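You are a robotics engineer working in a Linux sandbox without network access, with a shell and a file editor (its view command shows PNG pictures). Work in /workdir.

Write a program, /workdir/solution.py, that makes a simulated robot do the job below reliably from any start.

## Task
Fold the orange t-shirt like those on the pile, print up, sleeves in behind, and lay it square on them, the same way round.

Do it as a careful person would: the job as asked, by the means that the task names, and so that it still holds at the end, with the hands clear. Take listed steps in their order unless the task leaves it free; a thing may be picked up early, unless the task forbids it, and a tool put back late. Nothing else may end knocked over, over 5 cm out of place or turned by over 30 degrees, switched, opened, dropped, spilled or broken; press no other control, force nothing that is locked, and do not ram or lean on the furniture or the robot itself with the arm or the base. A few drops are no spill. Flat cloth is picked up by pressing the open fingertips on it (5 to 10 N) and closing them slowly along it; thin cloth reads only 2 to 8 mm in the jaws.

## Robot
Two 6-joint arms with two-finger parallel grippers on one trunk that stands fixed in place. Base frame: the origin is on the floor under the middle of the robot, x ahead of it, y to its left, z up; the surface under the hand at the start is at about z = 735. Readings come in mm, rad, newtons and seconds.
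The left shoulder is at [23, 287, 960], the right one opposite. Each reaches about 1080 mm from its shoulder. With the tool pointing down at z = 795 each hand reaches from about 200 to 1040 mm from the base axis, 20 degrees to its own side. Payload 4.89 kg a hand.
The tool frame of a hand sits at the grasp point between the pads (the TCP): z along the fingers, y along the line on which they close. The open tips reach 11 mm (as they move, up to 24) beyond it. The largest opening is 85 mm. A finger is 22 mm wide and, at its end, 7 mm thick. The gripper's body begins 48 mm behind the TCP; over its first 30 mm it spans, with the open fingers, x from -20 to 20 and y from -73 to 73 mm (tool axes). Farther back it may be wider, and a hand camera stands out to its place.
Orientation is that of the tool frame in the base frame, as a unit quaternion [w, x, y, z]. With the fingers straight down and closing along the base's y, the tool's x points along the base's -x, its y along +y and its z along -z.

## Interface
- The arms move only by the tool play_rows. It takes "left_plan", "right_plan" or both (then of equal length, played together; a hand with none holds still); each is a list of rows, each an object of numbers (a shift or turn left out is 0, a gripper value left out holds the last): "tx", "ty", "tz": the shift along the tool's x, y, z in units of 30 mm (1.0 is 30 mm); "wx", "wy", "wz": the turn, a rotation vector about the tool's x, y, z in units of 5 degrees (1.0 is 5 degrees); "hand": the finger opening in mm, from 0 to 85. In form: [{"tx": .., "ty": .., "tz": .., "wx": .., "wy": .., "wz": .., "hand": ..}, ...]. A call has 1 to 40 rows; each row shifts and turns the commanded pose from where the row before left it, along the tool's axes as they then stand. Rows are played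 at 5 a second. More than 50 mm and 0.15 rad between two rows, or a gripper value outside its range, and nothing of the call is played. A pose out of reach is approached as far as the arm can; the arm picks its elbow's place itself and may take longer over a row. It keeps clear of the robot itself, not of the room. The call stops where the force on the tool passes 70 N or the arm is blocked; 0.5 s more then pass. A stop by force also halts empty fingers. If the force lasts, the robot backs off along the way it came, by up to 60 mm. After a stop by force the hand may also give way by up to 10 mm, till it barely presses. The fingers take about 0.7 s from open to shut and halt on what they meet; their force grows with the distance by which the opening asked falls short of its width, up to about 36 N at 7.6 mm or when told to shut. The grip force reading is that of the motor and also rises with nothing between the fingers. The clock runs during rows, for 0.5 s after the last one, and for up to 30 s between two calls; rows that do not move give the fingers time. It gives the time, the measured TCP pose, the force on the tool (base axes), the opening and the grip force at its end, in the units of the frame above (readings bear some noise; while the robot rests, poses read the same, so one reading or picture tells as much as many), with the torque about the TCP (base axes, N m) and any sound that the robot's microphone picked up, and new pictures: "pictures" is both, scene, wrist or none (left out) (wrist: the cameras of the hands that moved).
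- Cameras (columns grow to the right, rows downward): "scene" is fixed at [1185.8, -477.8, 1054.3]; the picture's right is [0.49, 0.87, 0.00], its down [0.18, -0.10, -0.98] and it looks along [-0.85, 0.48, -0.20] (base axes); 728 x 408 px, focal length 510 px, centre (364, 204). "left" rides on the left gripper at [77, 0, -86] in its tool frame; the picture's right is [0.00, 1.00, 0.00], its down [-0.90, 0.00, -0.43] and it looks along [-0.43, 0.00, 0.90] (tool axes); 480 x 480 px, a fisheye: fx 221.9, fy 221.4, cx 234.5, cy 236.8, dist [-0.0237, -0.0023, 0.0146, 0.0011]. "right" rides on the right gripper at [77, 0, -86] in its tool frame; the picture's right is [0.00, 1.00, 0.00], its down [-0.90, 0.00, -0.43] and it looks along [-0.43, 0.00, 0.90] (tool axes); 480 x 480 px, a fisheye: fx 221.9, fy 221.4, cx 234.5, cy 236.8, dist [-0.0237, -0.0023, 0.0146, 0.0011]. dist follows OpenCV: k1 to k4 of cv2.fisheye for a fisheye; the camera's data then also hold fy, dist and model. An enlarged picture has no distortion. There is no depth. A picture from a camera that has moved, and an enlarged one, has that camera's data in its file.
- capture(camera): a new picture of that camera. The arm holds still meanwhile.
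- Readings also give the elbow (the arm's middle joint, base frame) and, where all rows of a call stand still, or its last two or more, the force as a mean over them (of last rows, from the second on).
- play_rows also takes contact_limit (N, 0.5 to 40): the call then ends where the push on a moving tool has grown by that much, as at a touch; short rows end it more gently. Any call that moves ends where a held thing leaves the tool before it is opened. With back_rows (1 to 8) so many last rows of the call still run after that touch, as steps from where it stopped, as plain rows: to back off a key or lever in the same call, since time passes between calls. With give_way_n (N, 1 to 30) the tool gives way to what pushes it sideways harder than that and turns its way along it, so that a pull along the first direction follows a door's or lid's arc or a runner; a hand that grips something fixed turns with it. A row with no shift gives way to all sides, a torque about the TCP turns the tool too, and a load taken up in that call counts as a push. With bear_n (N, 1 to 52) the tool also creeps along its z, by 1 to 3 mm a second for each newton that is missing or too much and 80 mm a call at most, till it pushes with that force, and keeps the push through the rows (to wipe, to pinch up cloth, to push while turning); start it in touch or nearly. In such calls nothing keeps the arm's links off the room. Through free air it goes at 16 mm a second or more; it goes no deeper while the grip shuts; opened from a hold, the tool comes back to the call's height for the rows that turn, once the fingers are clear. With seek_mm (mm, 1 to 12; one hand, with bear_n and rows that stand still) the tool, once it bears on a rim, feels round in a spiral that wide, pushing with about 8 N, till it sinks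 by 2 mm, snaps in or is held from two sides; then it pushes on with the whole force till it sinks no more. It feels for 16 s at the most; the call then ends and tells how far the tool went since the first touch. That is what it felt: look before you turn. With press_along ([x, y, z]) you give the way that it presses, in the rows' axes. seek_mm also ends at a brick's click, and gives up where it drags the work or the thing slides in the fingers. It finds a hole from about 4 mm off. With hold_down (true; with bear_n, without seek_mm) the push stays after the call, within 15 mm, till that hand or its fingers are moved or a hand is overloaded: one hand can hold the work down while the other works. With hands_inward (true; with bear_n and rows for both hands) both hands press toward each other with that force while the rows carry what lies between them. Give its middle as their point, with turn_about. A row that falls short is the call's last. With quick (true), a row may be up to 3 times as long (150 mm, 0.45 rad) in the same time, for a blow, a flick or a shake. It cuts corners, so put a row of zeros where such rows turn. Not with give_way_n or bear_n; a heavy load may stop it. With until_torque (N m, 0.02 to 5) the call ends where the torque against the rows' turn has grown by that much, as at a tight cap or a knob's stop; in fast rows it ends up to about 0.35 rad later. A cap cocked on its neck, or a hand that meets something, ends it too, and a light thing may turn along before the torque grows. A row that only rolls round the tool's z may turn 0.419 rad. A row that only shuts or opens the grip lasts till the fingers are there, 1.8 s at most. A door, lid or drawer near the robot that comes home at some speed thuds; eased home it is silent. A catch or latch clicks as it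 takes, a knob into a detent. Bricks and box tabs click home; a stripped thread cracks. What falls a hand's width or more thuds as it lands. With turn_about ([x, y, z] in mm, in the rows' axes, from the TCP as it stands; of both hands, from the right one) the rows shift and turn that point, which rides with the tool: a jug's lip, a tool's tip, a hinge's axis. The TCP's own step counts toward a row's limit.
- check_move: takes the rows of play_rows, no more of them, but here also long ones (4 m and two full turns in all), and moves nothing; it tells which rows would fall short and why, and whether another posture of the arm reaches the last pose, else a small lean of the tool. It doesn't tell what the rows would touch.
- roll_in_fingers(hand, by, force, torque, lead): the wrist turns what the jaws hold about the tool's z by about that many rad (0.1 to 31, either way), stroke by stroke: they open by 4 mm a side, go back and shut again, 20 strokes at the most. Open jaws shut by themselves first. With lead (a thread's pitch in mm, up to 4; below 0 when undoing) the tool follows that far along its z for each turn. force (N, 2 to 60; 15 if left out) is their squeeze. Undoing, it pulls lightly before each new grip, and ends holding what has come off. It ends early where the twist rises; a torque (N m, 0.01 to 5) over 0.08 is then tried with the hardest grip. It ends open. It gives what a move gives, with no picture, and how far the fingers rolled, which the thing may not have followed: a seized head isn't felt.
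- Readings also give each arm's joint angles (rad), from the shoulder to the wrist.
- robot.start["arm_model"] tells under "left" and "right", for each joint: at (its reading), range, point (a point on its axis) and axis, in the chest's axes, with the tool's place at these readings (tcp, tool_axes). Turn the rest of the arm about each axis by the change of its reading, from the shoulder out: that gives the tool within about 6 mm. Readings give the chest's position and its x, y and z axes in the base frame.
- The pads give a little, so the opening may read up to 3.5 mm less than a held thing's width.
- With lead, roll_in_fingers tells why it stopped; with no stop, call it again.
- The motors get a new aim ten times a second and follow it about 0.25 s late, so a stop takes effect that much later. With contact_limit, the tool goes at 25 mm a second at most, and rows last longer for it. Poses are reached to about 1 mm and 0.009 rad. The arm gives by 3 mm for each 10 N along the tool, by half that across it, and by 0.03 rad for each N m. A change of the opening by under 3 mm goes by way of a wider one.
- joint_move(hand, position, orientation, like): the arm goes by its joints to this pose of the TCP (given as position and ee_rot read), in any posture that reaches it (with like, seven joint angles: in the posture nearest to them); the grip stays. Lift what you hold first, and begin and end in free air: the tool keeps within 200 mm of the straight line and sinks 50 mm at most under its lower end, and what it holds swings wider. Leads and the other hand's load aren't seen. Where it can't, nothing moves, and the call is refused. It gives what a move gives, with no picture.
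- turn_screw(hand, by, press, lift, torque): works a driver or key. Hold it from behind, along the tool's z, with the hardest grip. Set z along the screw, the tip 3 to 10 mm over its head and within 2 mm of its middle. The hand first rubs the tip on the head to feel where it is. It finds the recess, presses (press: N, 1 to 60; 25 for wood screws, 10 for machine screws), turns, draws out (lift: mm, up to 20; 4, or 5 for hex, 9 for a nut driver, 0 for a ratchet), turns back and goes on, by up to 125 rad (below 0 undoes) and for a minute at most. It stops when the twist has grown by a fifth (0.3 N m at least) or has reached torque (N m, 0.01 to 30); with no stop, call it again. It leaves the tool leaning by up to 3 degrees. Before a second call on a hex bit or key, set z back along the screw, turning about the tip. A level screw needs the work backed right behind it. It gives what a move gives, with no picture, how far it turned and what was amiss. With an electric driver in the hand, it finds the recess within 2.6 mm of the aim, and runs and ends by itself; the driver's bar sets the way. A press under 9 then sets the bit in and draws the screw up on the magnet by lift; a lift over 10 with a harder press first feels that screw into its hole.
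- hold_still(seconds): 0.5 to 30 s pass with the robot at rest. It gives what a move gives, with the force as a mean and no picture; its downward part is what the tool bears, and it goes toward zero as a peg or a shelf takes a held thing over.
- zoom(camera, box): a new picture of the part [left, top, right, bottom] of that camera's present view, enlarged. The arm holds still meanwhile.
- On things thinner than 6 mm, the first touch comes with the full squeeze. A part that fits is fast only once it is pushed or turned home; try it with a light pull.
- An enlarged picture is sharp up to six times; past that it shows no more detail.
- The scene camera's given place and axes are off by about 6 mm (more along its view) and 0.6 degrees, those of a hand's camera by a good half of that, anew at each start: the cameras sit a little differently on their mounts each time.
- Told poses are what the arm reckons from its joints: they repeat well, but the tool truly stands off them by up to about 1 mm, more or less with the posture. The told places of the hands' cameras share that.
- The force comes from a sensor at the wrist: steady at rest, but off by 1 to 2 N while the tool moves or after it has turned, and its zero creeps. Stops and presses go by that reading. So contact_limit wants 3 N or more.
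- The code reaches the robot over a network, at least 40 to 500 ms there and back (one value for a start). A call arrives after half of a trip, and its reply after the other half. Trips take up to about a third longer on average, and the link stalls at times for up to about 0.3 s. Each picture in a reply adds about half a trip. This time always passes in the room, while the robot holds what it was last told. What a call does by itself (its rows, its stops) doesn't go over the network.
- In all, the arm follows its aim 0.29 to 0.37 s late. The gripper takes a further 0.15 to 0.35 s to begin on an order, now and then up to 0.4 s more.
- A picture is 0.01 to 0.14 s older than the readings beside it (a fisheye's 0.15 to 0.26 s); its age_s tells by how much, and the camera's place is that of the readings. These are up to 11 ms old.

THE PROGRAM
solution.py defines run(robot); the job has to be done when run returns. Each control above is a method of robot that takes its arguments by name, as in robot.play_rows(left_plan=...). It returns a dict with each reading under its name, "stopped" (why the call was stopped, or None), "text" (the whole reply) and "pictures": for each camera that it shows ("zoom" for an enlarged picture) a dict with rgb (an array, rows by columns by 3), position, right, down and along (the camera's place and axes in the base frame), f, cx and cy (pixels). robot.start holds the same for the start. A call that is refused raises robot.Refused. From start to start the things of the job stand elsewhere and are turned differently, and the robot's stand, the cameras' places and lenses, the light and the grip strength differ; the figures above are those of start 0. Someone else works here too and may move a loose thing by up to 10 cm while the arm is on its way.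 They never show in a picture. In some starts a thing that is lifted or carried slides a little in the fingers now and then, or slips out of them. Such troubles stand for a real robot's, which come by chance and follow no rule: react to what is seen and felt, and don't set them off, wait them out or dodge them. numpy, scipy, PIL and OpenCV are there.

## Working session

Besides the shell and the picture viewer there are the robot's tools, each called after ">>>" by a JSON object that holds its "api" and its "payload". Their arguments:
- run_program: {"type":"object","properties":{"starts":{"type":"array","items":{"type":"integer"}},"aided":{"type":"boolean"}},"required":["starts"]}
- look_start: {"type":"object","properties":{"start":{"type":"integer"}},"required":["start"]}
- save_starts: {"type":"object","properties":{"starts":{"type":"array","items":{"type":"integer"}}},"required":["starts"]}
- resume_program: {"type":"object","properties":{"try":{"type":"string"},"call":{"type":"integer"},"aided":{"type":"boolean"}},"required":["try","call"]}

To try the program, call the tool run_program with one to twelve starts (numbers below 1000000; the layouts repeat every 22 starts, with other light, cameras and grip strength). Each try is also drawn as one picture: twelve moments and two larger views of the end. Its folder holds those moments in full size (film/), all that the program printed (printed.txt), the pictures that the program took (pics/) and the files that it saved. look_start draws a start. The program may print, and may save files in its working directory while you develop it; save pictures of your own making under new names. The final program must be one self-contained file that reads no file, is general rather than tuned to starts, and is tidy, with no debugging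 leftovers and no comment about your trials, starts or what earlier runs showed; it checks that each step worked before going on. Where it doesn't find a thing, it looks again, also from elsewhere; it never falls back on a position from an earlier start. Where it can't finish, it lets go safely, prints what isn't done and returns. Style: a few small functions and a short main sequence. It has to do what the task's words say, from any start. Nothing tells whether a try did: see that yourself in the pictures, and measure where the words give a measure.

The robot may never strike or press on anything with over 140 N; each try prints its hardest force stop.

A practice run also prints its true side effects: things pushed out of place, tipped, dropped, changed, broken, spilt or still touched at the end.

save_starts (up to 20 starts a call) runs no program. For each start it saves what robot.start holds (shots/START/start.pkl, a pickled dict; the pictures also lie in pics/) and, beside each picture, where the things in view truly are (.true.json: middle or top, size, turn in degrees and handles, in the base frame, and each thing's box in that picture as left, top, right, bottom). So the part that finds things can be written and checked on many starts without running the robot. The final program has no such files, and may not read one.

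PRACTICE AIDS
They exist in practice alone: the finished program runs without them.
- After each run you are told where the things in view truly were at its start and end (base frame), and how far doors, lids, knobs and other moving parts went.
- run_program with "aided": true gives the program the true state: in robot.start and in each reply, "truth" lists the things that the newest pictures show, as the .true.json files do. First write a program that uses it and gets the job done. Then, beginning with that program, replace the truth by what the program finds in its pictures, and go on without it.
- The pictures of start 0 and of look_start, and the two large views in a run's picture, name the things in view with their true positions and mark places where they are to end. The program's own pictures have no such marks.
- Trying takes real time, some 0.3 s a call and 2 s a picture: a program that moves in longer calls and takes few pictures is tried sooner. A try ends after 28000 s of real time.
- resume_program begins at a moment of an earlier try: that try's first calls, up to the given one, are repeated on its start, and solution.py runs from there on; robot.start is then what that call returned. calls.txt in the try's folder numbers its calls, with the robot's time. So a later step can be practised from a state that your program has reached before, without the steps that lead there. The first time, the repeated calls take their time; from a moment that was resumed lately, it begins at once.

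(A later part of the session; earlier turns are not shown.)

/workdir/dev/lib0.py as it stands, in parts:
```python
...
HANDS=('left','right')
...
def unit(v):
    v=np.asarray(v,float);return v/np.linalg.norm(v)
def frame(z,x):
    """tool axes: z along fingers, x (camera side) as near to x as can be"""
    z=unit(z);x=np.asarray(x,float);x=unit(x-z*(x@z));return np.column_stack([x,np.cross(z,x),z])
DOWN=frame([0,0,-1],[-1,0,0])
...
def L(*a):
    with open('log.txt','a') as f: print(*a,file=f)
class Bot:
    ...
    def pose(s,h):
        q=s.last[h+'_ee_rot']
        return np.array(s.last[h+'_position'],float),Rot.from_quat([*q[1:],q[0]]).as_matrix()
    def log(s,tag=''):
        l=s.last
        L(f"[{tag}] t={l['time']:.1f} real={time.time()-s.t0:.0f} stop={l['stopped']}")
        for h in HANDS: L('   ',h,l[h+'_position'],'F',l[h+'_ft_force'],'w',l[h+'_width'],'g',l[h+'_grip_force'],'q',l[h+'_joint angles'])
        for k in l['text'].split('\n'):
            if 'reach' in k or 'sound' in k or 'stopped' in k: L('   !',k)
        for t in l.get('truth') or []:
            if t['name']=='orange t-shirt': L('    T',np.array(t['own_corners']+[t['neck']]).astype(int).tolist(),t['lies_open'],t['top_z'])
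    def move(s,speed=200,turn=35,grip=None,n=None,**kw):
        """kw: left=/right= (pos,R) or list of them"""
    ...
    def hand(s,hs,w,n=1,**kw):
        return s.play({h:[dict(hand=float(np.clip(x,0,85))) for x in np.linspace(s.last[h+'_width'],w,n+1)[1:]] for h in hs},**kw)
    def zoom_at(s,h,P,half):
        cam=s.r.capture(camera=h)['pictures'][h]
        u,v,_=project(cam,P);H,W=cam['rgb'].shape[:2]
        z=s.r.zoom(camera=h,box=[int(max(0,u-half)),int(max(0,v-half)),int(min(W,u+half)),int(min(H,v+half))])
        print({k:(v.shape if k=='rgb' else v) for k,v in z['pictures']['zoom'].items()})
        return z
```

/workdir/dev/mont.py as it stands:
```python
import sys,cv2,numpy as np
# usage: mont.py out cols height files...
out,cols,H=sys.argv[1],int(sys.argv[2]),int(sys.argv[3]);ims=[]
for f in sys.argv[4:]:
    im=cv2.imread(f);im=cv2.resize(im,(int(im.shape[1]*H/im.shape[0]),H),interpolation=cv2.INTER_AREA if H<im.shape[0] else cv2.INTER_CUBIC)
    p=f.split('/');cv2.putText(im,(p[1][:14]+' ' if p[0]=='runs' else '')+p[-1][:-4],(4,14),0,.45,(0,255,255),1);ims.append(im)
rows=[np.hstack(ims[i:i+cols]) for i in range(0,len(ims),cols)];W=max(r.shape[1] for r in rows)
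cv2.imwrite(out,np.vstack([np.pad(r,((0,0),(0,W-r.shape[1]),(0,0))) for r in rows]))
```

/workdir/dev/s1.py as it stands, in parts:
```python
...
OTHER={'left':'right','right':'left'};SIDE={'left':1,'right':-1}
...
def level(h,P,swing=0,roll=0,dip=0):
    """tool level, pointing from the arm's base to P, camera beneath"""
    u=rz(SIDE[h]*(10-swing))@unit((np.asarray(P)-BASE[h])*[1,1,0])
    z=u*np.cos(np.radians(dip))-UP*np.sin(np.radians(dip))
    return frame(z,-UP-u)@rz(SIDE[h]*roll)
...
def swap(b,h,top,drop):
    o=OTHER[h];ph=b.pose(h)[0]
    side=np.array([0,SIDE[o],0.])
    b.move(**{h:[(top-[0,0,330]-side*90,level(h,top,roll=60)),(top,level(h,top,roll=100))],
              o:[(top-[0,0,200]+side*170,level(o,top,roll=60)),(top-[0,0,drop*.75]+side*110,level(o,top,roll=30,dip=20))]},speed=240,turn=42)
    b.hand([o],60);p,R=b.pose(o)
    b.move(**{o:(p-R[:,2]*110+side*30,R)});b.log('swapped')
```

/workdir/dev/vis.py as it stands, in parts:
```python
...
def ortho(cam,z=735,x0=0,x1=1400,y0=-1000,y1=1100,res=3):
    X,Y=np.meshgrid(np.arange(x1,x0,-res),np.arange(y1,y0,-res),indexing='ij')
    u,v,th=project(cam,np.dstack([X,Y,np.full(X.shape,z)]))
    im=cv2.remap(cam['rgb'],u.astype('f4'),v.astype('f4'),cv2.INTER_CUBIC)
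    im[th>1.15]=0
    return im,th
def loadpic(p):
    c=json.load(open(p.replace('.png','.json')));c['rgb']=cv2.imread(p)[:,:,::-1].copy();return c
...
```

```bash
cd /workdir; cat > dev/mkids.py <<'E'
import pickle,os
ids={}
for s in sorted(map(int,os.listdir('shots'))):
    d=pickle.load(open(f'shots/{s}/start.pkl','rb'));ids[s]=d['left_position']+d['right_position']
open('dev/ids.py','w').write(f"IDS={ids}\ndef start_id(robot):\n    v=np.array(robot.start['left_position']+robot.start['right_position']);return min(IDS,key=lambda s:np.abs(v-IDS[s]).sum())\n")
E
python3 dev/mkids.py
cat > dev/e.py <<'E'
def T(b): return np.array([t for t in b.last['truth'] if t['name']=='orange t-shirt'][0]['own_corners'])
def take(b,h,top,k):
    o=OTHER[h];axis=top+b.pose(o)[1][:,2]*25
    R=level(h,top,22,dip=10);p=axis-R[:,2]*200;p[2]=1080
    b.move(**{h:(p,R)},grip=85,pictures='wrist',speed=240,turn=42);b.log('v1');z=T(b)[:,2].min()
    for sw,dz in ((-22,10),(0,60)):
        R=level(h,top,sw,dip=10);p=axis-R[:,2]*180;p[2]=z+dz
        b.move(**{h:(p,R)},pictures='wrist',speed=240,turn=42);b.log('v')
    tip=T(b)[k];R=level(h,top,dip=0);g=tip+unit(top-tip)*16
    b.move(**{h:[(g-R[:,2]*130-[0,0,45],R),(g-[0,0,45],R)]},pictures='wrist',speed=200,grip=85 if tip[2]<z+30 else 45);b.log('below')
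    b.move(**{h:(g,R)},pictures='wrist',speed=200)
    b.hand([h],0,pictures='wrist');b.log('closed')
    return np.linalg.norm(top-g)
def overview(b):
    b.move(**{h:[(b.pose(h)[0]+[-30,0,120],None),([640,85+SIDE[h]*130,1150],frame([0,0,-1],[-1,0,0]))] for h in HANDS},pictures='both',speed=240,turn=42);b.log('over')
    b.hand(HANDS,85,pictures='wrist')
def run(robot):
    b=Bot(robot);b.log('start');var={4:1,20:2,26:3,42:3,48:4,64:4,70:5,86:5,92:6}[start_id(robot)]
    sh=[t for t in robot.start['truth'] if t['name']=='orange t-shirt'][0]
    c=np.array(sh['centre']);p=c.copy();p[2]=820
    h='left';o=OTHER[h]
    top=np.array([760,30,1610.])
    R=level(h,p,dip=90)
    b.move(**{h:[(p+[0,0,100],R),(p,R)]},grip=40);b.log('at');b.hand([h],0);b.log('closed')
    Ro=level(o,top,22,dip=10);po=top-Ro[:,2]*230;po[2]=1080
    b.move(**{h:[(p+[0,0,300],level(h,p,dip=55)),(top,level(h,top,roll=60))],o:[(po+[0,SIDE[o]*120,0],level(o,top,10,dip=45)),(po,Ro)]},speed=240,turn=42);b.log('up')
    seq={1:[],2:[3],3:[3,1],4:[3,2],5:[3,1,0],6:[3,1]}[var];two=var in(3,4,5)
    for i,k in enumerate(seq):
        h=OTHER[h];drop=take(b,h,top,k)
        if b.last[h+'_width']<.8: L('MISS');return
        if i<len(seq)-1 or not two: swap(b,h,top,drop)
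    if two:
        W=drop+5
        def at(x,z,dip): return {k:(np.array([x,60+SIDE[k]*W/2,z]),level(k,[x,60+SIDE[k]*W/2,z],swing=-15,roll=90,dip=dip)) for k in HANDS}
        b.move(**at(850,1200,35),pictures='both');b.log('spread')
        w=[at(880,1130 if var!=3 else 1000,40),at(380,790,55),at(350,772,55)]
        b.move(**{k:[x[k] for x in w] for k in HANDS},pictures='both');b.log('laid');b.hand(HANDS,35)
    else:
        o=OTHER[h];park=([450,SIDE[o]*400,1150],DOWN)
        b.move(**{h:[([880,85,1250],level(h,top,roll=90,dip=30)),([880,85,1130],level(h,top,roll=90,dip=40)),([380,85,790],level(h,top,roll=90,dip=70)),([330,85,772],level(h,top,roll=90,dip=70))],o:[park]*4},pictures='both');b.log('laid');b.hand([h],35)
    overview(b)
E
cat dev/lib0.py dev/ids.py dev/s1.py dev/e.py > solution.py
```

```text
(no output)
```

>>> {"api": "run_program", "payload": {"starts": [4,20,26,42,48,64,70,86,92], "aided": true}}

```text
start 4: the program ran to its end; ended at 30 s after 7 calls; force stops 0; side effects: none; picture: runs/008_start4/film.png
truly, at the start (base frame, mm): orange t-shirt middle [498.0, 18.0, 765.0], its own corners (two of the hem, then the upper outer ends) [[420.0, 36.0, 737.0], [488.0, -11.0, 740.0], [490.0, -68.0, 736.0], [439.0, 105.0, 736.0]], the middle of its top edge [598.0, -2.0, 744.0], 18% lying open; leaflet middle [739.0, 530.0, 868.0], turned -90.0 degrees; folded orange t-shirt middle [479.0, -273.0, 766.0], turned -79.0 degrees; walnut front plate middle [545.0, 470.0, 745.0], turned -88.0 degrees; folded orange t-shirt middle [490.0, -261.0, 745.0], turned -82.0 degrees; copper dome tweeter middle [415.0, 450.0, 744.0], turned -90.0 degrees; felt damper middle [415.0, 510.0, 755.0], turned -90.0 degrees; aluminium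 knob middle [340.0, 420.0, 743.0], turned -90.0 degrees
truly, at the end (base frame, mm): orange t-shirt middle [561.0, 75.0, 752.0], its own corners (two of the hem, then the upper outer ends) [[509.0, 110.0, 749.0], [469.0, 46.0, 746.0], [650.0, -16.0, 736.0], [649.0, 187.0, 736.0]], the middle of its top edge [735.0, -26.0, 743.0], 37% lying open

start 20: the program ran to its end; ended at 45 s after 16 calls; force stops 0; side effects: none; picture: runs/008_start20/film.png
truly, at the start (base frame, mm): orange t-shirt middle [478.0, 19.0, 765.0], its own corners (two of the hem, then the upper outer ends) [[409.0, 61.0, 737.0], [458.0, -6.0, 740.0], [441.0, -60.0, 736.0], [450.0, 120.0, 736.0]], the middle of its top edge [565.0, -33.0, 744.0], 18% lying open; folded orange t-shirt middle [504.0, -329.0, 766.0], turned -63.0 degrees; folded orange t-shirt middle [511.0, -320.0, 745.0], turned -65.0 degrees; leaflet middle [738.0, 530.0, 868.0], turned -90.0 degrees; walnut front plate middle [545.0, 470.0, 745.0], turned -88.0 degrees; copper dome tweeter middle [415.0, 450.0, 744.0], turned -90.0 degrees; felt damper middle [415.0, 510.0, 755.0], turned -90.0 degrees; aluminium knob middle [340.0, 420.0, 743.0], turned -90.0 degrees
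truly, at the end (base frame, mm): orange t-shirt middle [587.0, 109.0, 747.0], its own corners (two of the hem, then the upper outer ends) [[613.0, 141.0, 736.0], [691.0, 43.0, 736.0], [807.0, 134.0, 741.0], [320.0, 65.0, 745.0]], the middle of its top edge [574.0, 48.0, 758.0], 41% lying open

start 26: the program ran to its end; ended at 56 s after 23 calls; force stops 1, the hardest at 82 N; side effects: cs front was pushed out of place; cs leaflet was pushed out of place; picture: runs/008_start26/film.png
truly, at the start (base frame, mm): orange t-shirt middle [498.0, 18.0, 765.0], its own corners (two of the hem, then the upper outer ends) [[420.0, 36.0, 737.0], [488.0, -11.0, 740.0], [490.0, -68.0, 736.0], [439.0, 105.0, 736.0]], the middle of its top edge [598.0, -2.0, 744.0], 18% lying open; folded orange t-shirt middle [479.0, -273.0, 766.0], turned -79.0 degrees; folded orange t-shirt middle [490.0, -261.0, 745.0], turned -82.0 degrees; walnut front plate middle [545.0, 470.0, 745.0], turned -88.0 degrees; leaflet middle [739.0, 530.0, 868.0], turned -90.0 degrees; copper dome tweeter middle [415.0, 450.0, 744.0], turned -90.0 degrees
truly, at the end (base frame, mm): orange t-shirt middle [762.0, 77.0, 748.0], its own corners (two of the hem, then the upper outer ends) [[761.0, 139.0, 737.0], [731.0, 353.0, 739.0], [907.0, 184.0, 736.0], [737.0, -198.0, 739.0]], the middle of its top edge [795.0, -68.0, 737.0], 40% lying open

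start 42: the program ran to its end; ended at 57 s after 23 calls; force stops 0; side effects: none; picture: runs/008_start42/film.png
truly, at the start (base frame, mm): orange t-shirt middle [478.0, 19.0, 765.0], its own corners (two of the hem, then the upper outer ends) [[409.0, 61.0, 737.0], [458.0, -6.0, 740.0], [441.0, -60.0, 736.0], [450.0, 120.0, 736.0]], the middle of its top edge [565.0, -33.0, 744.0], 18% lying open; leaflet middle [738.0, 530.0, 868.0], turned -90.0 degrees; folded orange t-shirt middle [504.0, -329.0, 766.0], turned -63.0 degrees; walnut front plate middle [545.0, 470.0, 745.0], turned -88.0 degrees; folded orange t-shirt middle [511.0, -320.0, 745.0], turned -65.0 degrees; copper dome tweeter middle [415.0, 450.0, 744.0], turned -90.0 degrees; felt damper middle [415.0, 510.0, 755.0], turned -90.0 degrees; birch driver board middle [545.0, 630.0, 743.0], turned -92.0 degrees
truly, at the end (base frame, mm): orange t-shirt middle [552.0, 62.0, 741.0], its own corners (two of the hem, then the upper outer ends) [[603.0, 139.0, 737.0], [443.0, 341.0, 737.0], [789.0, 177.0, 738.0], [420.0, -210.0, 748.0]], the middle of its top edge [680.0, -87.0, 737.0], 74% lying open; copper dome tweeter middle [415.0, 450.0, 744.0], turned -90.0 degrees; aluminium knob middle [340.0, 420.0, 743.0], turned -90.0 degrees; folded orange t-shirt middle [504.0, -329.0, 766.0], turned -63.0 degrees; folded orange t-shirt middle [511.0, -320.0, 745.0], turned -65.0 degrees; walnut front plate middle [545.0, 470.0, 745.0], turned -88.0 degrees; felt damper middle [415.0, 510.0, 755.0], turned -90.0 degrees; birch driver board middle [545.0, 630.0, 743.0], turned -92.0 degrees; leaflet middle [730.0, 538.0, 868.0], turned -92.0 degrees

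start 48: the program ran to its end; ended at 56 s after 23 calls; force stops 0; side effects: none; picture: runs/008_start48/film.png
truly, at the start (base frame, mm): orange t-shirt middle [498.0, 19.0, 765.0], its own corners (two of the hem, then the upper outer ends) [[420.0, 36.0, 737.0], [488.0, -11.0, 740.0], [490.0, -67.0, 736.0], [439.0, 105.0, 736.0]], the middle of its top edge [598.0, -2.0, 744.0], 18% lying open; folded orange t-shirt middle [479.0, -273.0, 766.0], turned -79.0 degrees; folded orange t-shirt middle [491.0, -260.0, 745.0], turned -82.0 degrees
truly, at the end (base frame, mm): orange t-shirt middle [447.0, 105.0, 747.0], its own corners (two of the hem, then the upper outer ends) [[553.0, 162.0, 737.0], [437.0, 331.0, 747.0], [394.0, 306.0, 736.0], [396.0, -189.0, 764.0]], the middle of its top edge [489.0, 56.0, 742.0], 34% lying open; folded orange t-shirt middle [479.0, -273.0, 766.0], turned -79.0 degrees; folded orange t-shirt middle [491.0, -260.0, 745.0], turned -82.0 degrees; copper dome tweeter middle [415.0, 450.0, 744.0], turned -90.0 degrees; aluminium knob middle [340.0, 420.0, 743.0], turned -90.0 degrees; walnut front plate middle [545.0, 470.0, 745.0], turned -88.0 degrees; felt damper middle [415.0, 510.0, 755.0], turned -90.0 degrees; birch driver board middle [545.0, 630.0, 743.0], turned -92.0 degrees; leaflet middle [738.0, 530.0, 868.0], turned -90.0 degrees

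start 64: the program ran to its end; ended at 69 s after 23 calls; force stops 0; side effects: none; picture: runs/008_start64/film.png
truly, at the start (base frame, mm): orange t-shirt middle [478.0, 19.0, 765.0], its own corners (two of the hem, then the upper outer ends) [[409.0, 61.0, 737.0], [458.0, -6.0, 740.0], [441.0, -60.0, 736.0], [450.0, 120.0, 736.0]], the middle of its top edge [565.0, -34.0, 744.0], 18% lying open; folded orange t-shirt middle [504.0, -329.0, 766.0], turned -63.0 degrees; folded orange t-shirt middle [510.0, -320.0, 745.0], turned -65.0 degrees; walnut front plate middle [545.0, 470.0, 745.0], turned -88.0 degrees; leaflet middle [739.0, 530.0, 868.0], turned -90.0 degrees; copper dome tweeter middle [415.0, 450.0, 744.0], turned -90.0 degrees; felt damper middle [415.0, 510.0, 755.0], turned -90.0 degrees; aluminium knob middle [340.0, 420.0, 743.0], turned -90.0 degrees
truly, at the end (base frame, mm): orange t-shirt middle [449.0, 108.0, 747.0], its own corners (two of the hem, then the upper outer ends) [[533.0, 160.0, 736.0], [463.0, 347.0, 737.0], [393.0, 321.0, 740.0], [411.0, -202.0, 739.0]], the middle of its top edge [497.0, 67.0, 737.0], 35% lying open; copper dome tweeter middle [415.0, 450.0, 744.0], turned -90.0 degrees; aluminium knob middle [340.0, 420.0, 743.0], turned -90.0 degrees; folded orange t-shirt middle [504.0, -329.0, 766.0], turned -63.0 degrees; folded orange t-shirt middle [510.0, -320.0, 745.0], turned -65.0 degrees; walnut front plate middle [545.0, 470.0, 745.0], turned -88.0 degrees; felt damper middle [415.0, 510.0, 755.0], turned -90.0 degrees; birch driver board middle [545.0, 630.0, 743.0], turned -92.0 degrees; leaflet middle [739.0, 530.0, 868.0], turned -90.0 degrees

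start 70: the program ran to its end; ended at 78 s after 32 calls; force stops 0; side effects: none; picture: runs/008_start70/film.png
truly, at the start (base frame, mm): orange t-shirt middle [498.0, 18.0, 765.0], its own corners (two of the hem, then the upper outer ends) [[420.0, 36.0, 737.0], [488.0, -11.0, 740.0], [490.0, -68.0, 736.0], [439.0, 105.0, 736.0]], the middle of its top edge [598.0, -2.0, 744.0], 18% lying open; leaflet middle [739.0, 530.0, 868.0], turned -90.0 degrees; folded orange t-shirt middle [479.0, -273.0, 766.0], turned -79.0 degrees; folded orange t-shirt middle [490.0, -261.0, 745.0], turned -82.0 degrees; walnut front plate middle [545.0, 470.0, 745.0], turned -88.0 degrees; copper dome tweeter middle [415.0, 450.0, 744.0], turned -90.0 degrees
truly, at the end (base frame, mm): orange t-shirt middle [528.0, 6.0, 748.0], its own corners (two of the hem, then the upper outer ends) [[430.0, 5.0, 740.0], [368.0, 227.0, 744.0], [716.0, 80.0, 743.0], [594.0, -122.0, 738.0]], the middle of its top edge [635.0, -74.0, 752.0], 52% lying open; aluminium knob middle [340.0, 420.0, 743.0], turned -90.0 degrees; folded orange t-shirt middle [479.0, -273.0, 766.0], turned -79.0 degrees; folded orange t-shirt middle [490.0, -261.0, 745.0], turned -82.0 degrees; copper dome tweeter middle [415.0, 450.0, 744.0], turned -90.0 degrees; felt damper middle [415.0, 510.0, 755.0], turned -90.0 degrees; walnut front plate middle [545.0, 470.0, 745.0], turned -88.0 degrees

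start 86: the program ran to its end; ended at 91 s after 32 calls; force stops 0; side effects: none; picture: runs/008_start86/film.png
truly, at the start (base frame, mm): orange t-shirt middle [478.0, 19.0, 765.0], its own corners (two of the hem, then the upper outer ends) [[409.0, 61.0, 737.0], [458.0, -6.0, 740.0], [441.0, -60.0, 736.0], [450.0, 120.0, 736.0]], the middle of its top edge [565.0, -33.0, 744.0], 18% lying open; folded orange t-shirt middle [504.0, -329.0, 766.0], turned -63.0 degrees; folded orange t-shirt middle [511.0, -320.0, 745.0], turned -65.0 degrees; walnut front plate middle [545.0, 470.0, 745.0], turned -88.0 degrees; copper dome tweeter middle [415.0, 450.0, 744.0], turned -90.0 degrees; aluminium knob middle [340.0, 420.0, 743.0], turned -90.0 degrees
truly, at the end (base frame, mm): orange t-shirt middle [498.0, -16.0, 747.0], its own corners (two of the hem, then the upper outer ends) [[426.0, -57.0, 741.0], [371.0, 209.0, 739.0], [720.0, 89.0, 736.0], [546.0, -37.0, 736.0]], the middle of its top edge [654.0, -106.0, 737.0], 53% lying open; copper dome tweeter middle [415.0, 450.0, 744.0], turned -90.0 degrees; folded orange t-shirt middle [511.0, -320.0, 745.0], turned -65.0 degrees; folded orange t-shirt middle [504.0, -329.0, 766.0], turned -63.0 degrees; felt damper middle [415.0, 510.0, 755.0], turned -90.0 degrees; walnut front plate middle [545.0, 470.0, 745.0], turned -88.0 degrees

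start 92: the program ran to its end; ended at 73 s after 25 calls; force stops 0; side effects: none; picture: runs/008_start92/film.png
truly, at the start (base frame, mm): orange t-shirt middle [498.0, 19.0, 765.0], its own corners (two of the hem, then the upper outer ends) [[420.0, 36.0, 737.0], [488.0, -11.0, 740.0], [490.0, -67.0, 736.0], [439.0, 105.0, 736.0]], the middle of its top edge [598.0, -2.0, 744.0], 18% lying open; folded orange t-shirt middle [479.0, -273.0, 766.0], turned -79.0 degrees; folded orange t-shirt middle [491.0, -260.0, 745.0], turned -82.0 degrees; leaflet middle [738.0, 530.0, 868.0], turned -90.0 degrees; walnut front plate middle [545.0, 470.0, 745.0], turned -88.0 degrees; copper dome tweeter middle [415.0, 450.0, 744.0], turned -90.0 degrees; felt damper middle [415.0, 510.0, 755.0], turned -90.0 degrees
truly, at the end (base frame, mm): orange t-shirt middle [589.0, 62.0, 750.0], its own corners (two of the hem, then the upper outer ends) [[605.0, 34.0, 761.0], [312.0, 95.0, 756.0], [644.0, -55.0, 737.0], [708.0, 114.0, 736.0]], the middle of its top edge [760.0, 59.0, 737.0], 36% lying open
```

```bash
cd /workdir; for d in runs/007*; do echo $d $(grep -E '^\[' $d/log.txt | tail -1) $(grep -oE 'MISS|!.*' $d/log.txt); done; python3 dev/mont.py v/a.jpg 3 480 $(for s in 4 20 92 26 42 48 64 70 86; do ls runs/007_start$s/pics/*right.png | tail -1; done)
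```

```text
runs/007*grep: runs/007*/log.txt: No such file or directory
grep: runs/007*/log.txt: No such file or directory
ls: cannot access 'runs/007_start4/pics/*right.png': No such file or directory
ls: cannot access 'runs/007_start20/pics/*right.png': No such file or directory
ls: cannot access 'runs/007_start92/pics/*right.png': No such file or directory
ls: cannot access 'runs/007_start26/pics/*right.png': No such file or directory
ls: cannot access 'runs/007_start42/pics/*right.png': No such file or directory
ls: cannot access 'runs/007_start48/pics/*right.png': No such file or directory
ls: cannot access 'runs/007_start64/pics/*right.png': No such file or directory
ls: cannot access 'runs/007_start70/pics/*right.png': No such file or directory
ls: cannot access 'runs/007_start86/pics/*right.png': No such file or directory
Traceback (most recent call last):
  File "/workdir/dev/mont.py", line 7, in <module>
    rows=[np.hstack(ims[i:i+cols]) for i in range(0,len(ims),cols)];W=max(r.shape[1] for r in rows)
                                                                      ~~~^^^^^^^^^^^^^^^^^^^^^^^^^^
ValueError: max() iterable argument is empty
```

View /workdir/v/a.jpg

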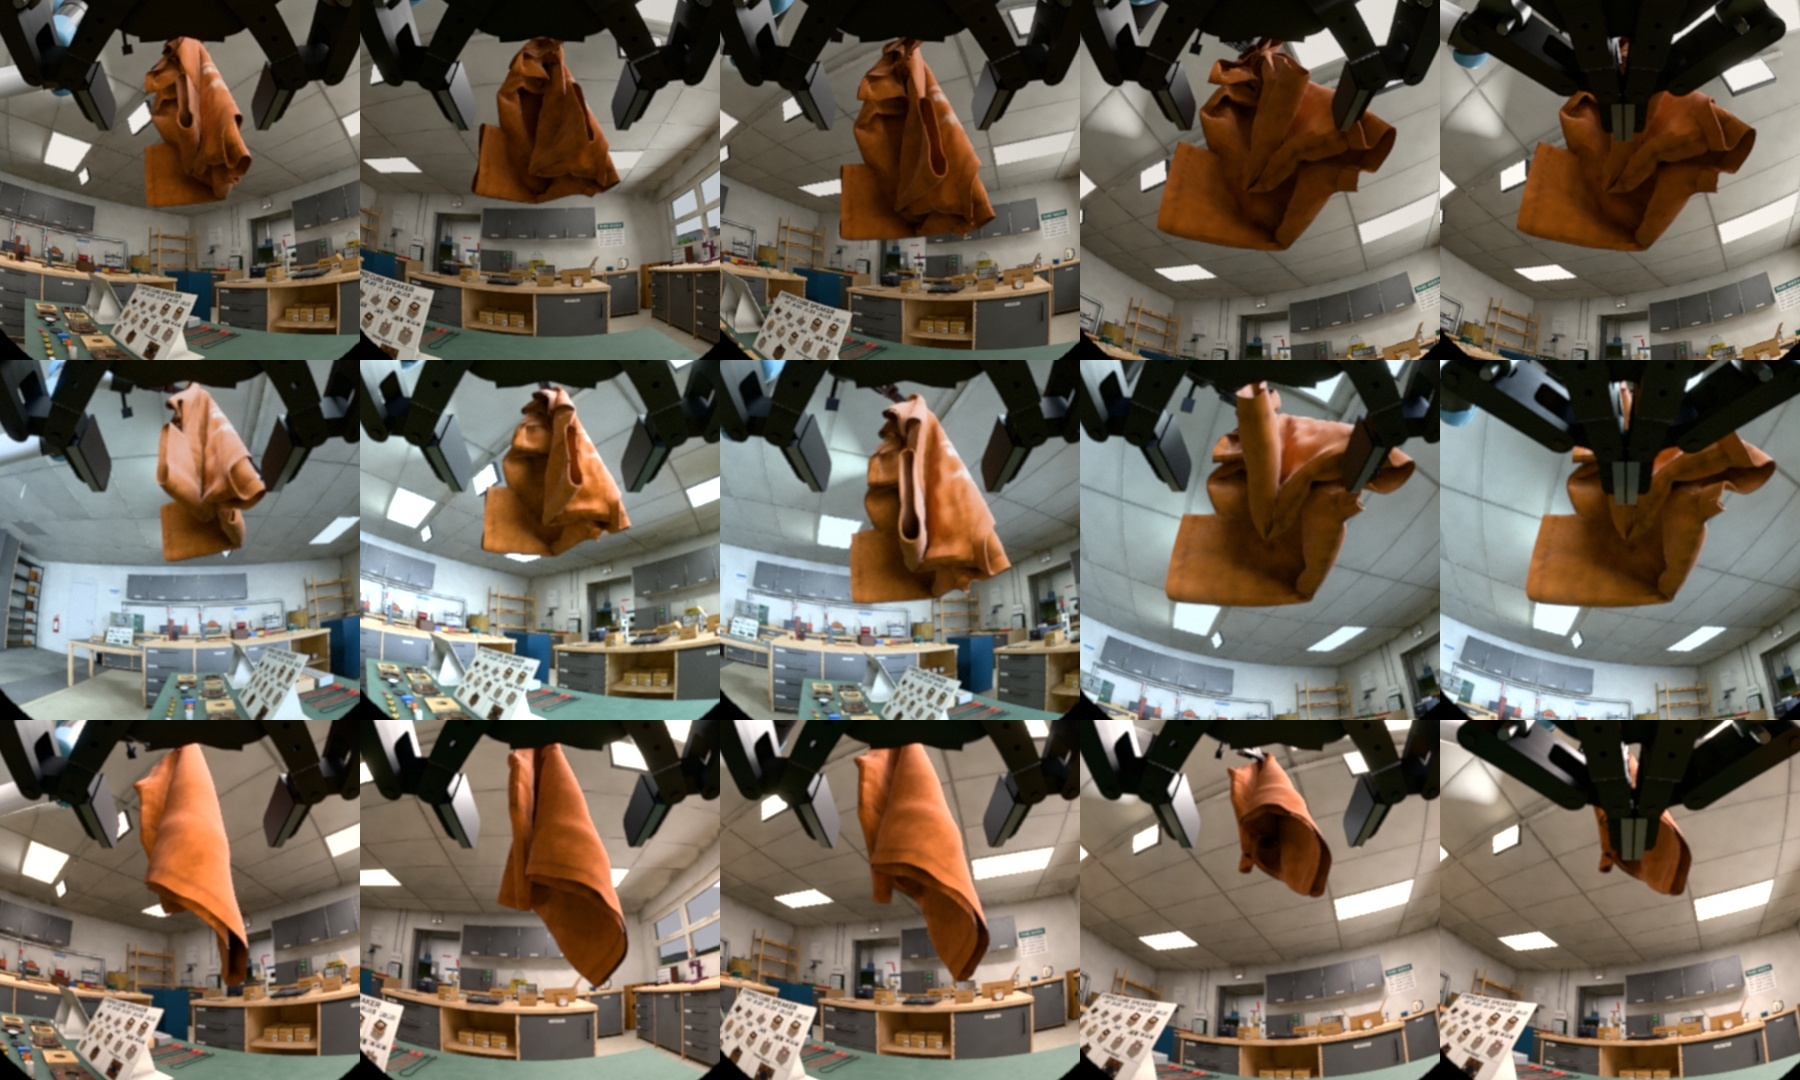

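```bash
cd /workdir; for d in runs/008*; do echo $d $(grep -E '^\[' $d/log.txt | tail -1) $(grep -oE 'MISS|!.*' $d/log.txt | cut -c1-200); done; python3 dev/mont.py v/a.jpg 4 420 $(for s in 4 20 92 26 42 48 70 86; do ls runs/008_start$s/pics/*right.png | tail -1; done); grep -A3 -E 'closed|spread' runs/008_start48/log.txt | cut -c1-120
```

```text
runs/008_start20 v t=42.6 real=340 stop=None
runs/008_start26 v t=54.1 real=417 stop=None ! stopped in row 12 (left hand): the force on the tool passed its limit at 82 N (the readings are from after the stop); the commanded pose is now the measured one
runs/008_start4 v t=27.5 real=227 stop=None
runs/008_start42 v t=55.6 real=457 stop=None ! left hand out of reach, approached as far as the arm can: row 19 (row 19: the arm would meet the robot's body; short by 18.0 mm and 0.017 rad) ! left hand out of reach, approached as far as the arm can: row 1 (row 1: the arm would meet the robot's body; short by 40.0 mm and 0.0 rad)
runs/008_start48 v t=54.2 real=497 stop=None ! left hand out of reach, approached as far as the arm can: row 17 (row 17: the arm would meet the robot's body; short by 26.0 mm and 0.017 rad) ! left hand out of reach, approached as far as the arm can: row 1 (row 1: the arm would meet the robot's body; short by 40.0 mm and 0.0 rad)
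runs/008_start64 v t=65.4 real=499 stop=None ! left hand out of reach, approached as far as the arm can: row 17 (row 17: the arm would meet the robot's body; short by 29.0 mm and 0.017 rad) ! left hand out of reach, approached as far as the arm can: row 1 (row 1: the arm would meet the robot's body; short by 41.0 mm and 0.0 rad)
runs/008_start70 v t=76.0 real=619 stop=None ! left hand out of reach, approached as far as the arm can: row 19 (row 19: the arm would meet the robot's body; short by 34.0 mm and 0.052 rad) ! left hand out of reach, approached as far as the arm can: row 1 (row 1: the arm would meet the robot's body; short by 39.0 mm and 0.0 rad)
runs/008_start86 v t=88.3 real=705 stop=None ! left hand out of reach, approached as far as the arm can: row 19 (row 19: the arm would meet the robot's body; short by 26.0 mm and 0.035 rad) ! left hand out of reach, approached as far as the arm can: row 1 (row 1: the arm would meet the robot's body; short by 39.0 mm and 0.0 rad)
runs/008_start92 v t=70.0 real=570 stop=None
[closed] t=8.2 real=89 stop=None
    left [497.5, 18.4, 820.2] F [1.7, -0.5, -0.5] w 2.4 g 4.7 q [0.515, 0.485, 0.0, 1.861, 2.346, 1.571, -0.051]
    right [623.0, -359.4, 1080.4] F [0.6, 0.6, 0.3] w 85.2 g 0.1 q [-0.131, 0.147, 0.0, 1.573, 1.721, 1.574, -0.133]
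    T [[420, 36, 737], [488, -11, 738], [490, -67, 736], [439, 105, 736], [598, -2, 744]] 0.18 810.0
--
[closed] t=22.9 real=228 stop=None
    left [761.4, 29.7, 1608.8] F [2.5, 0.7, -1.8] w 2.4 g 5.1 q [0.342, 0.483, 0.0, 0.628, 2.681, 1.576, -1.045]
    right [749.2, 98.2, 1223.5] F [-0.4, 0.1, 1.6] w 2.4 g 41.2 q [0.522, 0.667, 0.0, 1.356, 3.595, 1.688, 0.003]
    T [[734, 16, 1402], [750, -7, 1480], [783, -71, 1266], [750, 100, 1202], [856, -47, 1223]] 0.12 1617.0
--
[closed] t=44.0 real=402 stop=None
    left [770.5, 42.9, 1134.9] F [3.1, 1.9, -2.2] w 3.6 g 16.9 q [0.314, 0.654, 0.0, 1.649, 3.871, 1.548, -0.003]
    right [759.4, 30.4, 1610.3] F [1.3, 0.3, -0.4] w 2.4 g 40.6 q [0.417, 0.613, 0.0, 0.417, 2.601, 1.593, -1.747]
    T [[752, 121, 1235], [787, 42, 1116], [784, 37, 1141], [770, 12, 1614], [836, 21, 1375]] 0.11 1614.0
[spread] t=47.5 real=439 stop=None
    left [849.8, 300.6, 1200.2] F [2.9, -0.5, 1.0] w 3.6 g 17.1 q [0.07, 0.41, 0.0, 1.395, 2.731, 1.864, -1.356]
    right [849.3, -180.6, 1199.5] F [1.4, 0.9, -0.4] w 2.4 g 40.7 q [0.216, 0.471, 0.0, 1.306, 2.705, 1.864, -1.36]
    T [[848, 163, 996], [889, 323, 1176], [862, 299, 1191], [848, -201, 1198], [867, 47, 1080]] 0.24 1213.0
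```

View /workdir/v/a.jpg

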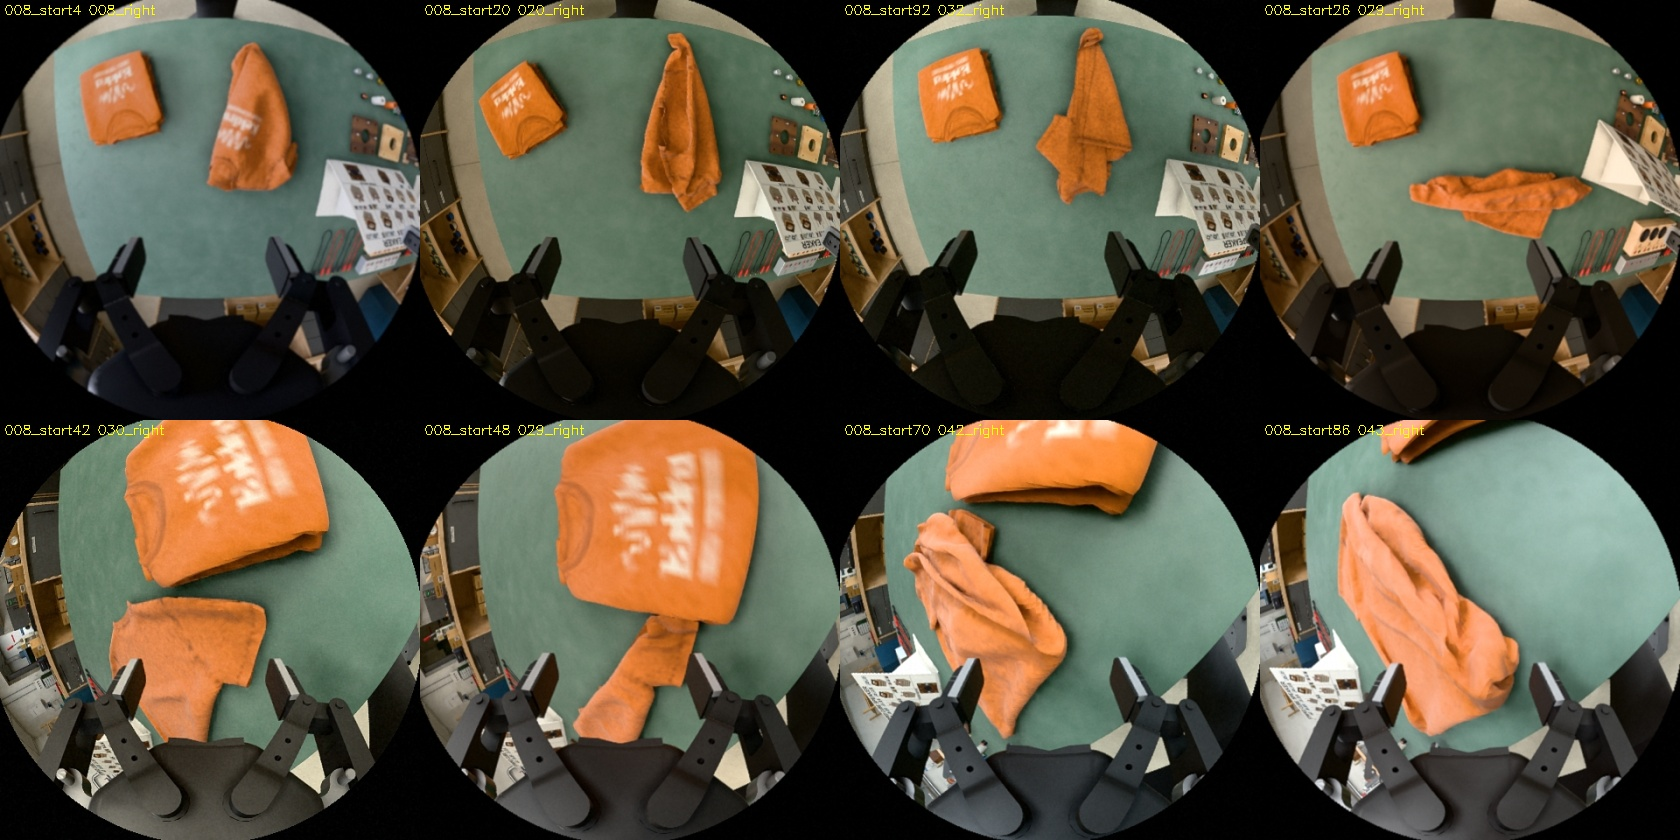

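```bash
cd /workdir; cp dev/e.py dev/e008.py; cat > dev/e.py <<'E'
def run(robot):
    b=Bot(robot)
    b.move(**{h:[(b.pose(h)[0]+[90,0,120],None),([640,85+SIDE[h]*130,1150],frame([0,0,-1],[-1,0,0]))] for h in HANDS},pictures='both',speed=240,turn=42);b.log('over')
    b.zoom_at('left',[580,70,735],130);b.zoom_at('right',[580,70,735],130)
E
cat dev/lib0.py dev/s1.py dev/e.py > solution.py; ls runs/008_start70/pics | grep png | tail -12 | xargs;  ls runs/008_start42/pics | grep png | tail -12 | xargs; cat runs/008_start42/calls.txt | xargs
```

```text
037_right.png 038_left.png 038_right.png 038_scene.png 039_left.png 039_right.png 039_scene.png 041_left.png 041_right.png 041_scene.png 042_left.png 042_right.png
024_left.png 026_left.png 026_right.png 026_scene.png 027_left.png 027_right.png 027_scene.png 029_left.png 029_right.png 029_scene.png 030_left.png 030_right.png
1 3.5 s play_rows 2 9.1 s play_rows 3 13.8 s play_rows 4 14.7 s play_rows 5 16.7 s play_rows 6 18.0 s play_rows 7 20.3 s play_rows 8 21.4 s play_rows 9 27.1 s play_rows 10 31.0 s play_rows 11 32.7 s play_rows 12 34.2 s play_rows 13 36.0 s play_rows 14 38.1 s play_rows 15 39.5 s play_rows 16 41.6 s play_rows 17 42.7 s play_rows 18 45.2 s play_rows 19 48.5 s play_rows 20 53.1 s play_rows 21 54.7 s play_rows 22 55.6 s play_rows 23 57.4 s play_rows
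```

>>> {"api": "resume_program", "payload": {"try": "008_start42", "call": 23, "aided": true}}

```text
start 42: the program ran to its end; ended at 62 s after 5 calls; force stops 0; side effects: none; picture: runs/009_start42/film.png
truly, at the start (base frame, mm): orange t-shirt middle [478.0, 19.0, 765.0], its own corners (two of the hem, then the upper outer ends) [[409.0, 61.0, 737.0], [458.0, -6.0, 740.0], [441.0, -60.0, 736.0], [450.0, 120.0, 736.0]], the middle of its top edge [565.0, -33.0, 744.0], 18% lying open; leaflet middle [738.0, 530.0, 868.0], turned -90.0 degrees; folded orange t-shirt middle [504.0, -329.0, 766.0], turned -63.0 degrees; walnut front plate middle [545.0, 470.0, 745.0], turned -88.0 degrees; folded orange t-shirt middle [511.0, -320.0, 745.0], turned -65.0 degrees; copper dome tweeter middle [415.0, 450.0, 744.0], turned -90.0 degrees; felt damper middle [415.0, 510.0, 755.0], turned -90.0 degrees; birch driver board middle [545.0, 630.0, 743.0], turned -92.0 degrees
truly, at the end (base frame, mm): orange t-shirt middle [552.0, 62.0, 741.0], its own corners (two of the hem, then the upper outer ends) [[603.0, 139.0, 737.0], [443.0, 341.0, 737.0], [789.0, 177.0, 738.0], [420.0, -210.0, 748.0]], the middle of its top edge [680.0, -87.0, 737.0], 74% lying open
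{'position': array([ 564.5,  214.3, 1235.2]), 'right': array([0.0015, 1.    , 0.0021]), 'down': array([ 0.9056, -0.0022,  0.424 ]), 'along': array([ 0.424 ,  0.0012, -0.9056]), 'f': 182.6, 'cx': 391.3, 'cy': 391.3, 'age_s': 0.186, 'rgb': (480, 480, 3)}
{'position': array([ 562.9,  -44.1, 1236.4]), 'right': array([-0.e+00,  1.e+00,  5.e-04]), 'down': array([ 9.039e-01, -3.000e-04,  4.278e-01]), 'along': array([ 4.278e-01,  5.000e-04, -9.039e-01]), 'f': 174.5, 'cx': 105.6, 'cy': 374.1, 'age_s': 0.249, 'rgb': (480, 480, 3)}
```

```bash
cd /workdir; ls runs | tail -1; ls runs/009*/pics | grep png| xargs
```

```text
009_start42
032_left.png 032_right.png 033_left.png 033_right.png 033_scene.png 034_left.png 035_zoom.png 036_right.png 037_zoom.png
```

```bash
cd /workdir; python3 -c "
import sys;sys.path.insert(0,'dev')
from vis import *
im,_=ortho(loadpic('runs/009_start42/pics/033_left.png'),738,300,900,-450,450,1.2);cv2.imwrite('v/o.png',im[:,:,::-1])
"; python3 dev/mont.py v/a.jpg 3 440 v/o.png runs/008_start42/pics/026_{left,right}.png runs/008_start70/pics/038_{scene,left,right}.png runs/008_start26/pics/02{5_scene,5_left,5_right}.png
```

```text
(no output)
```

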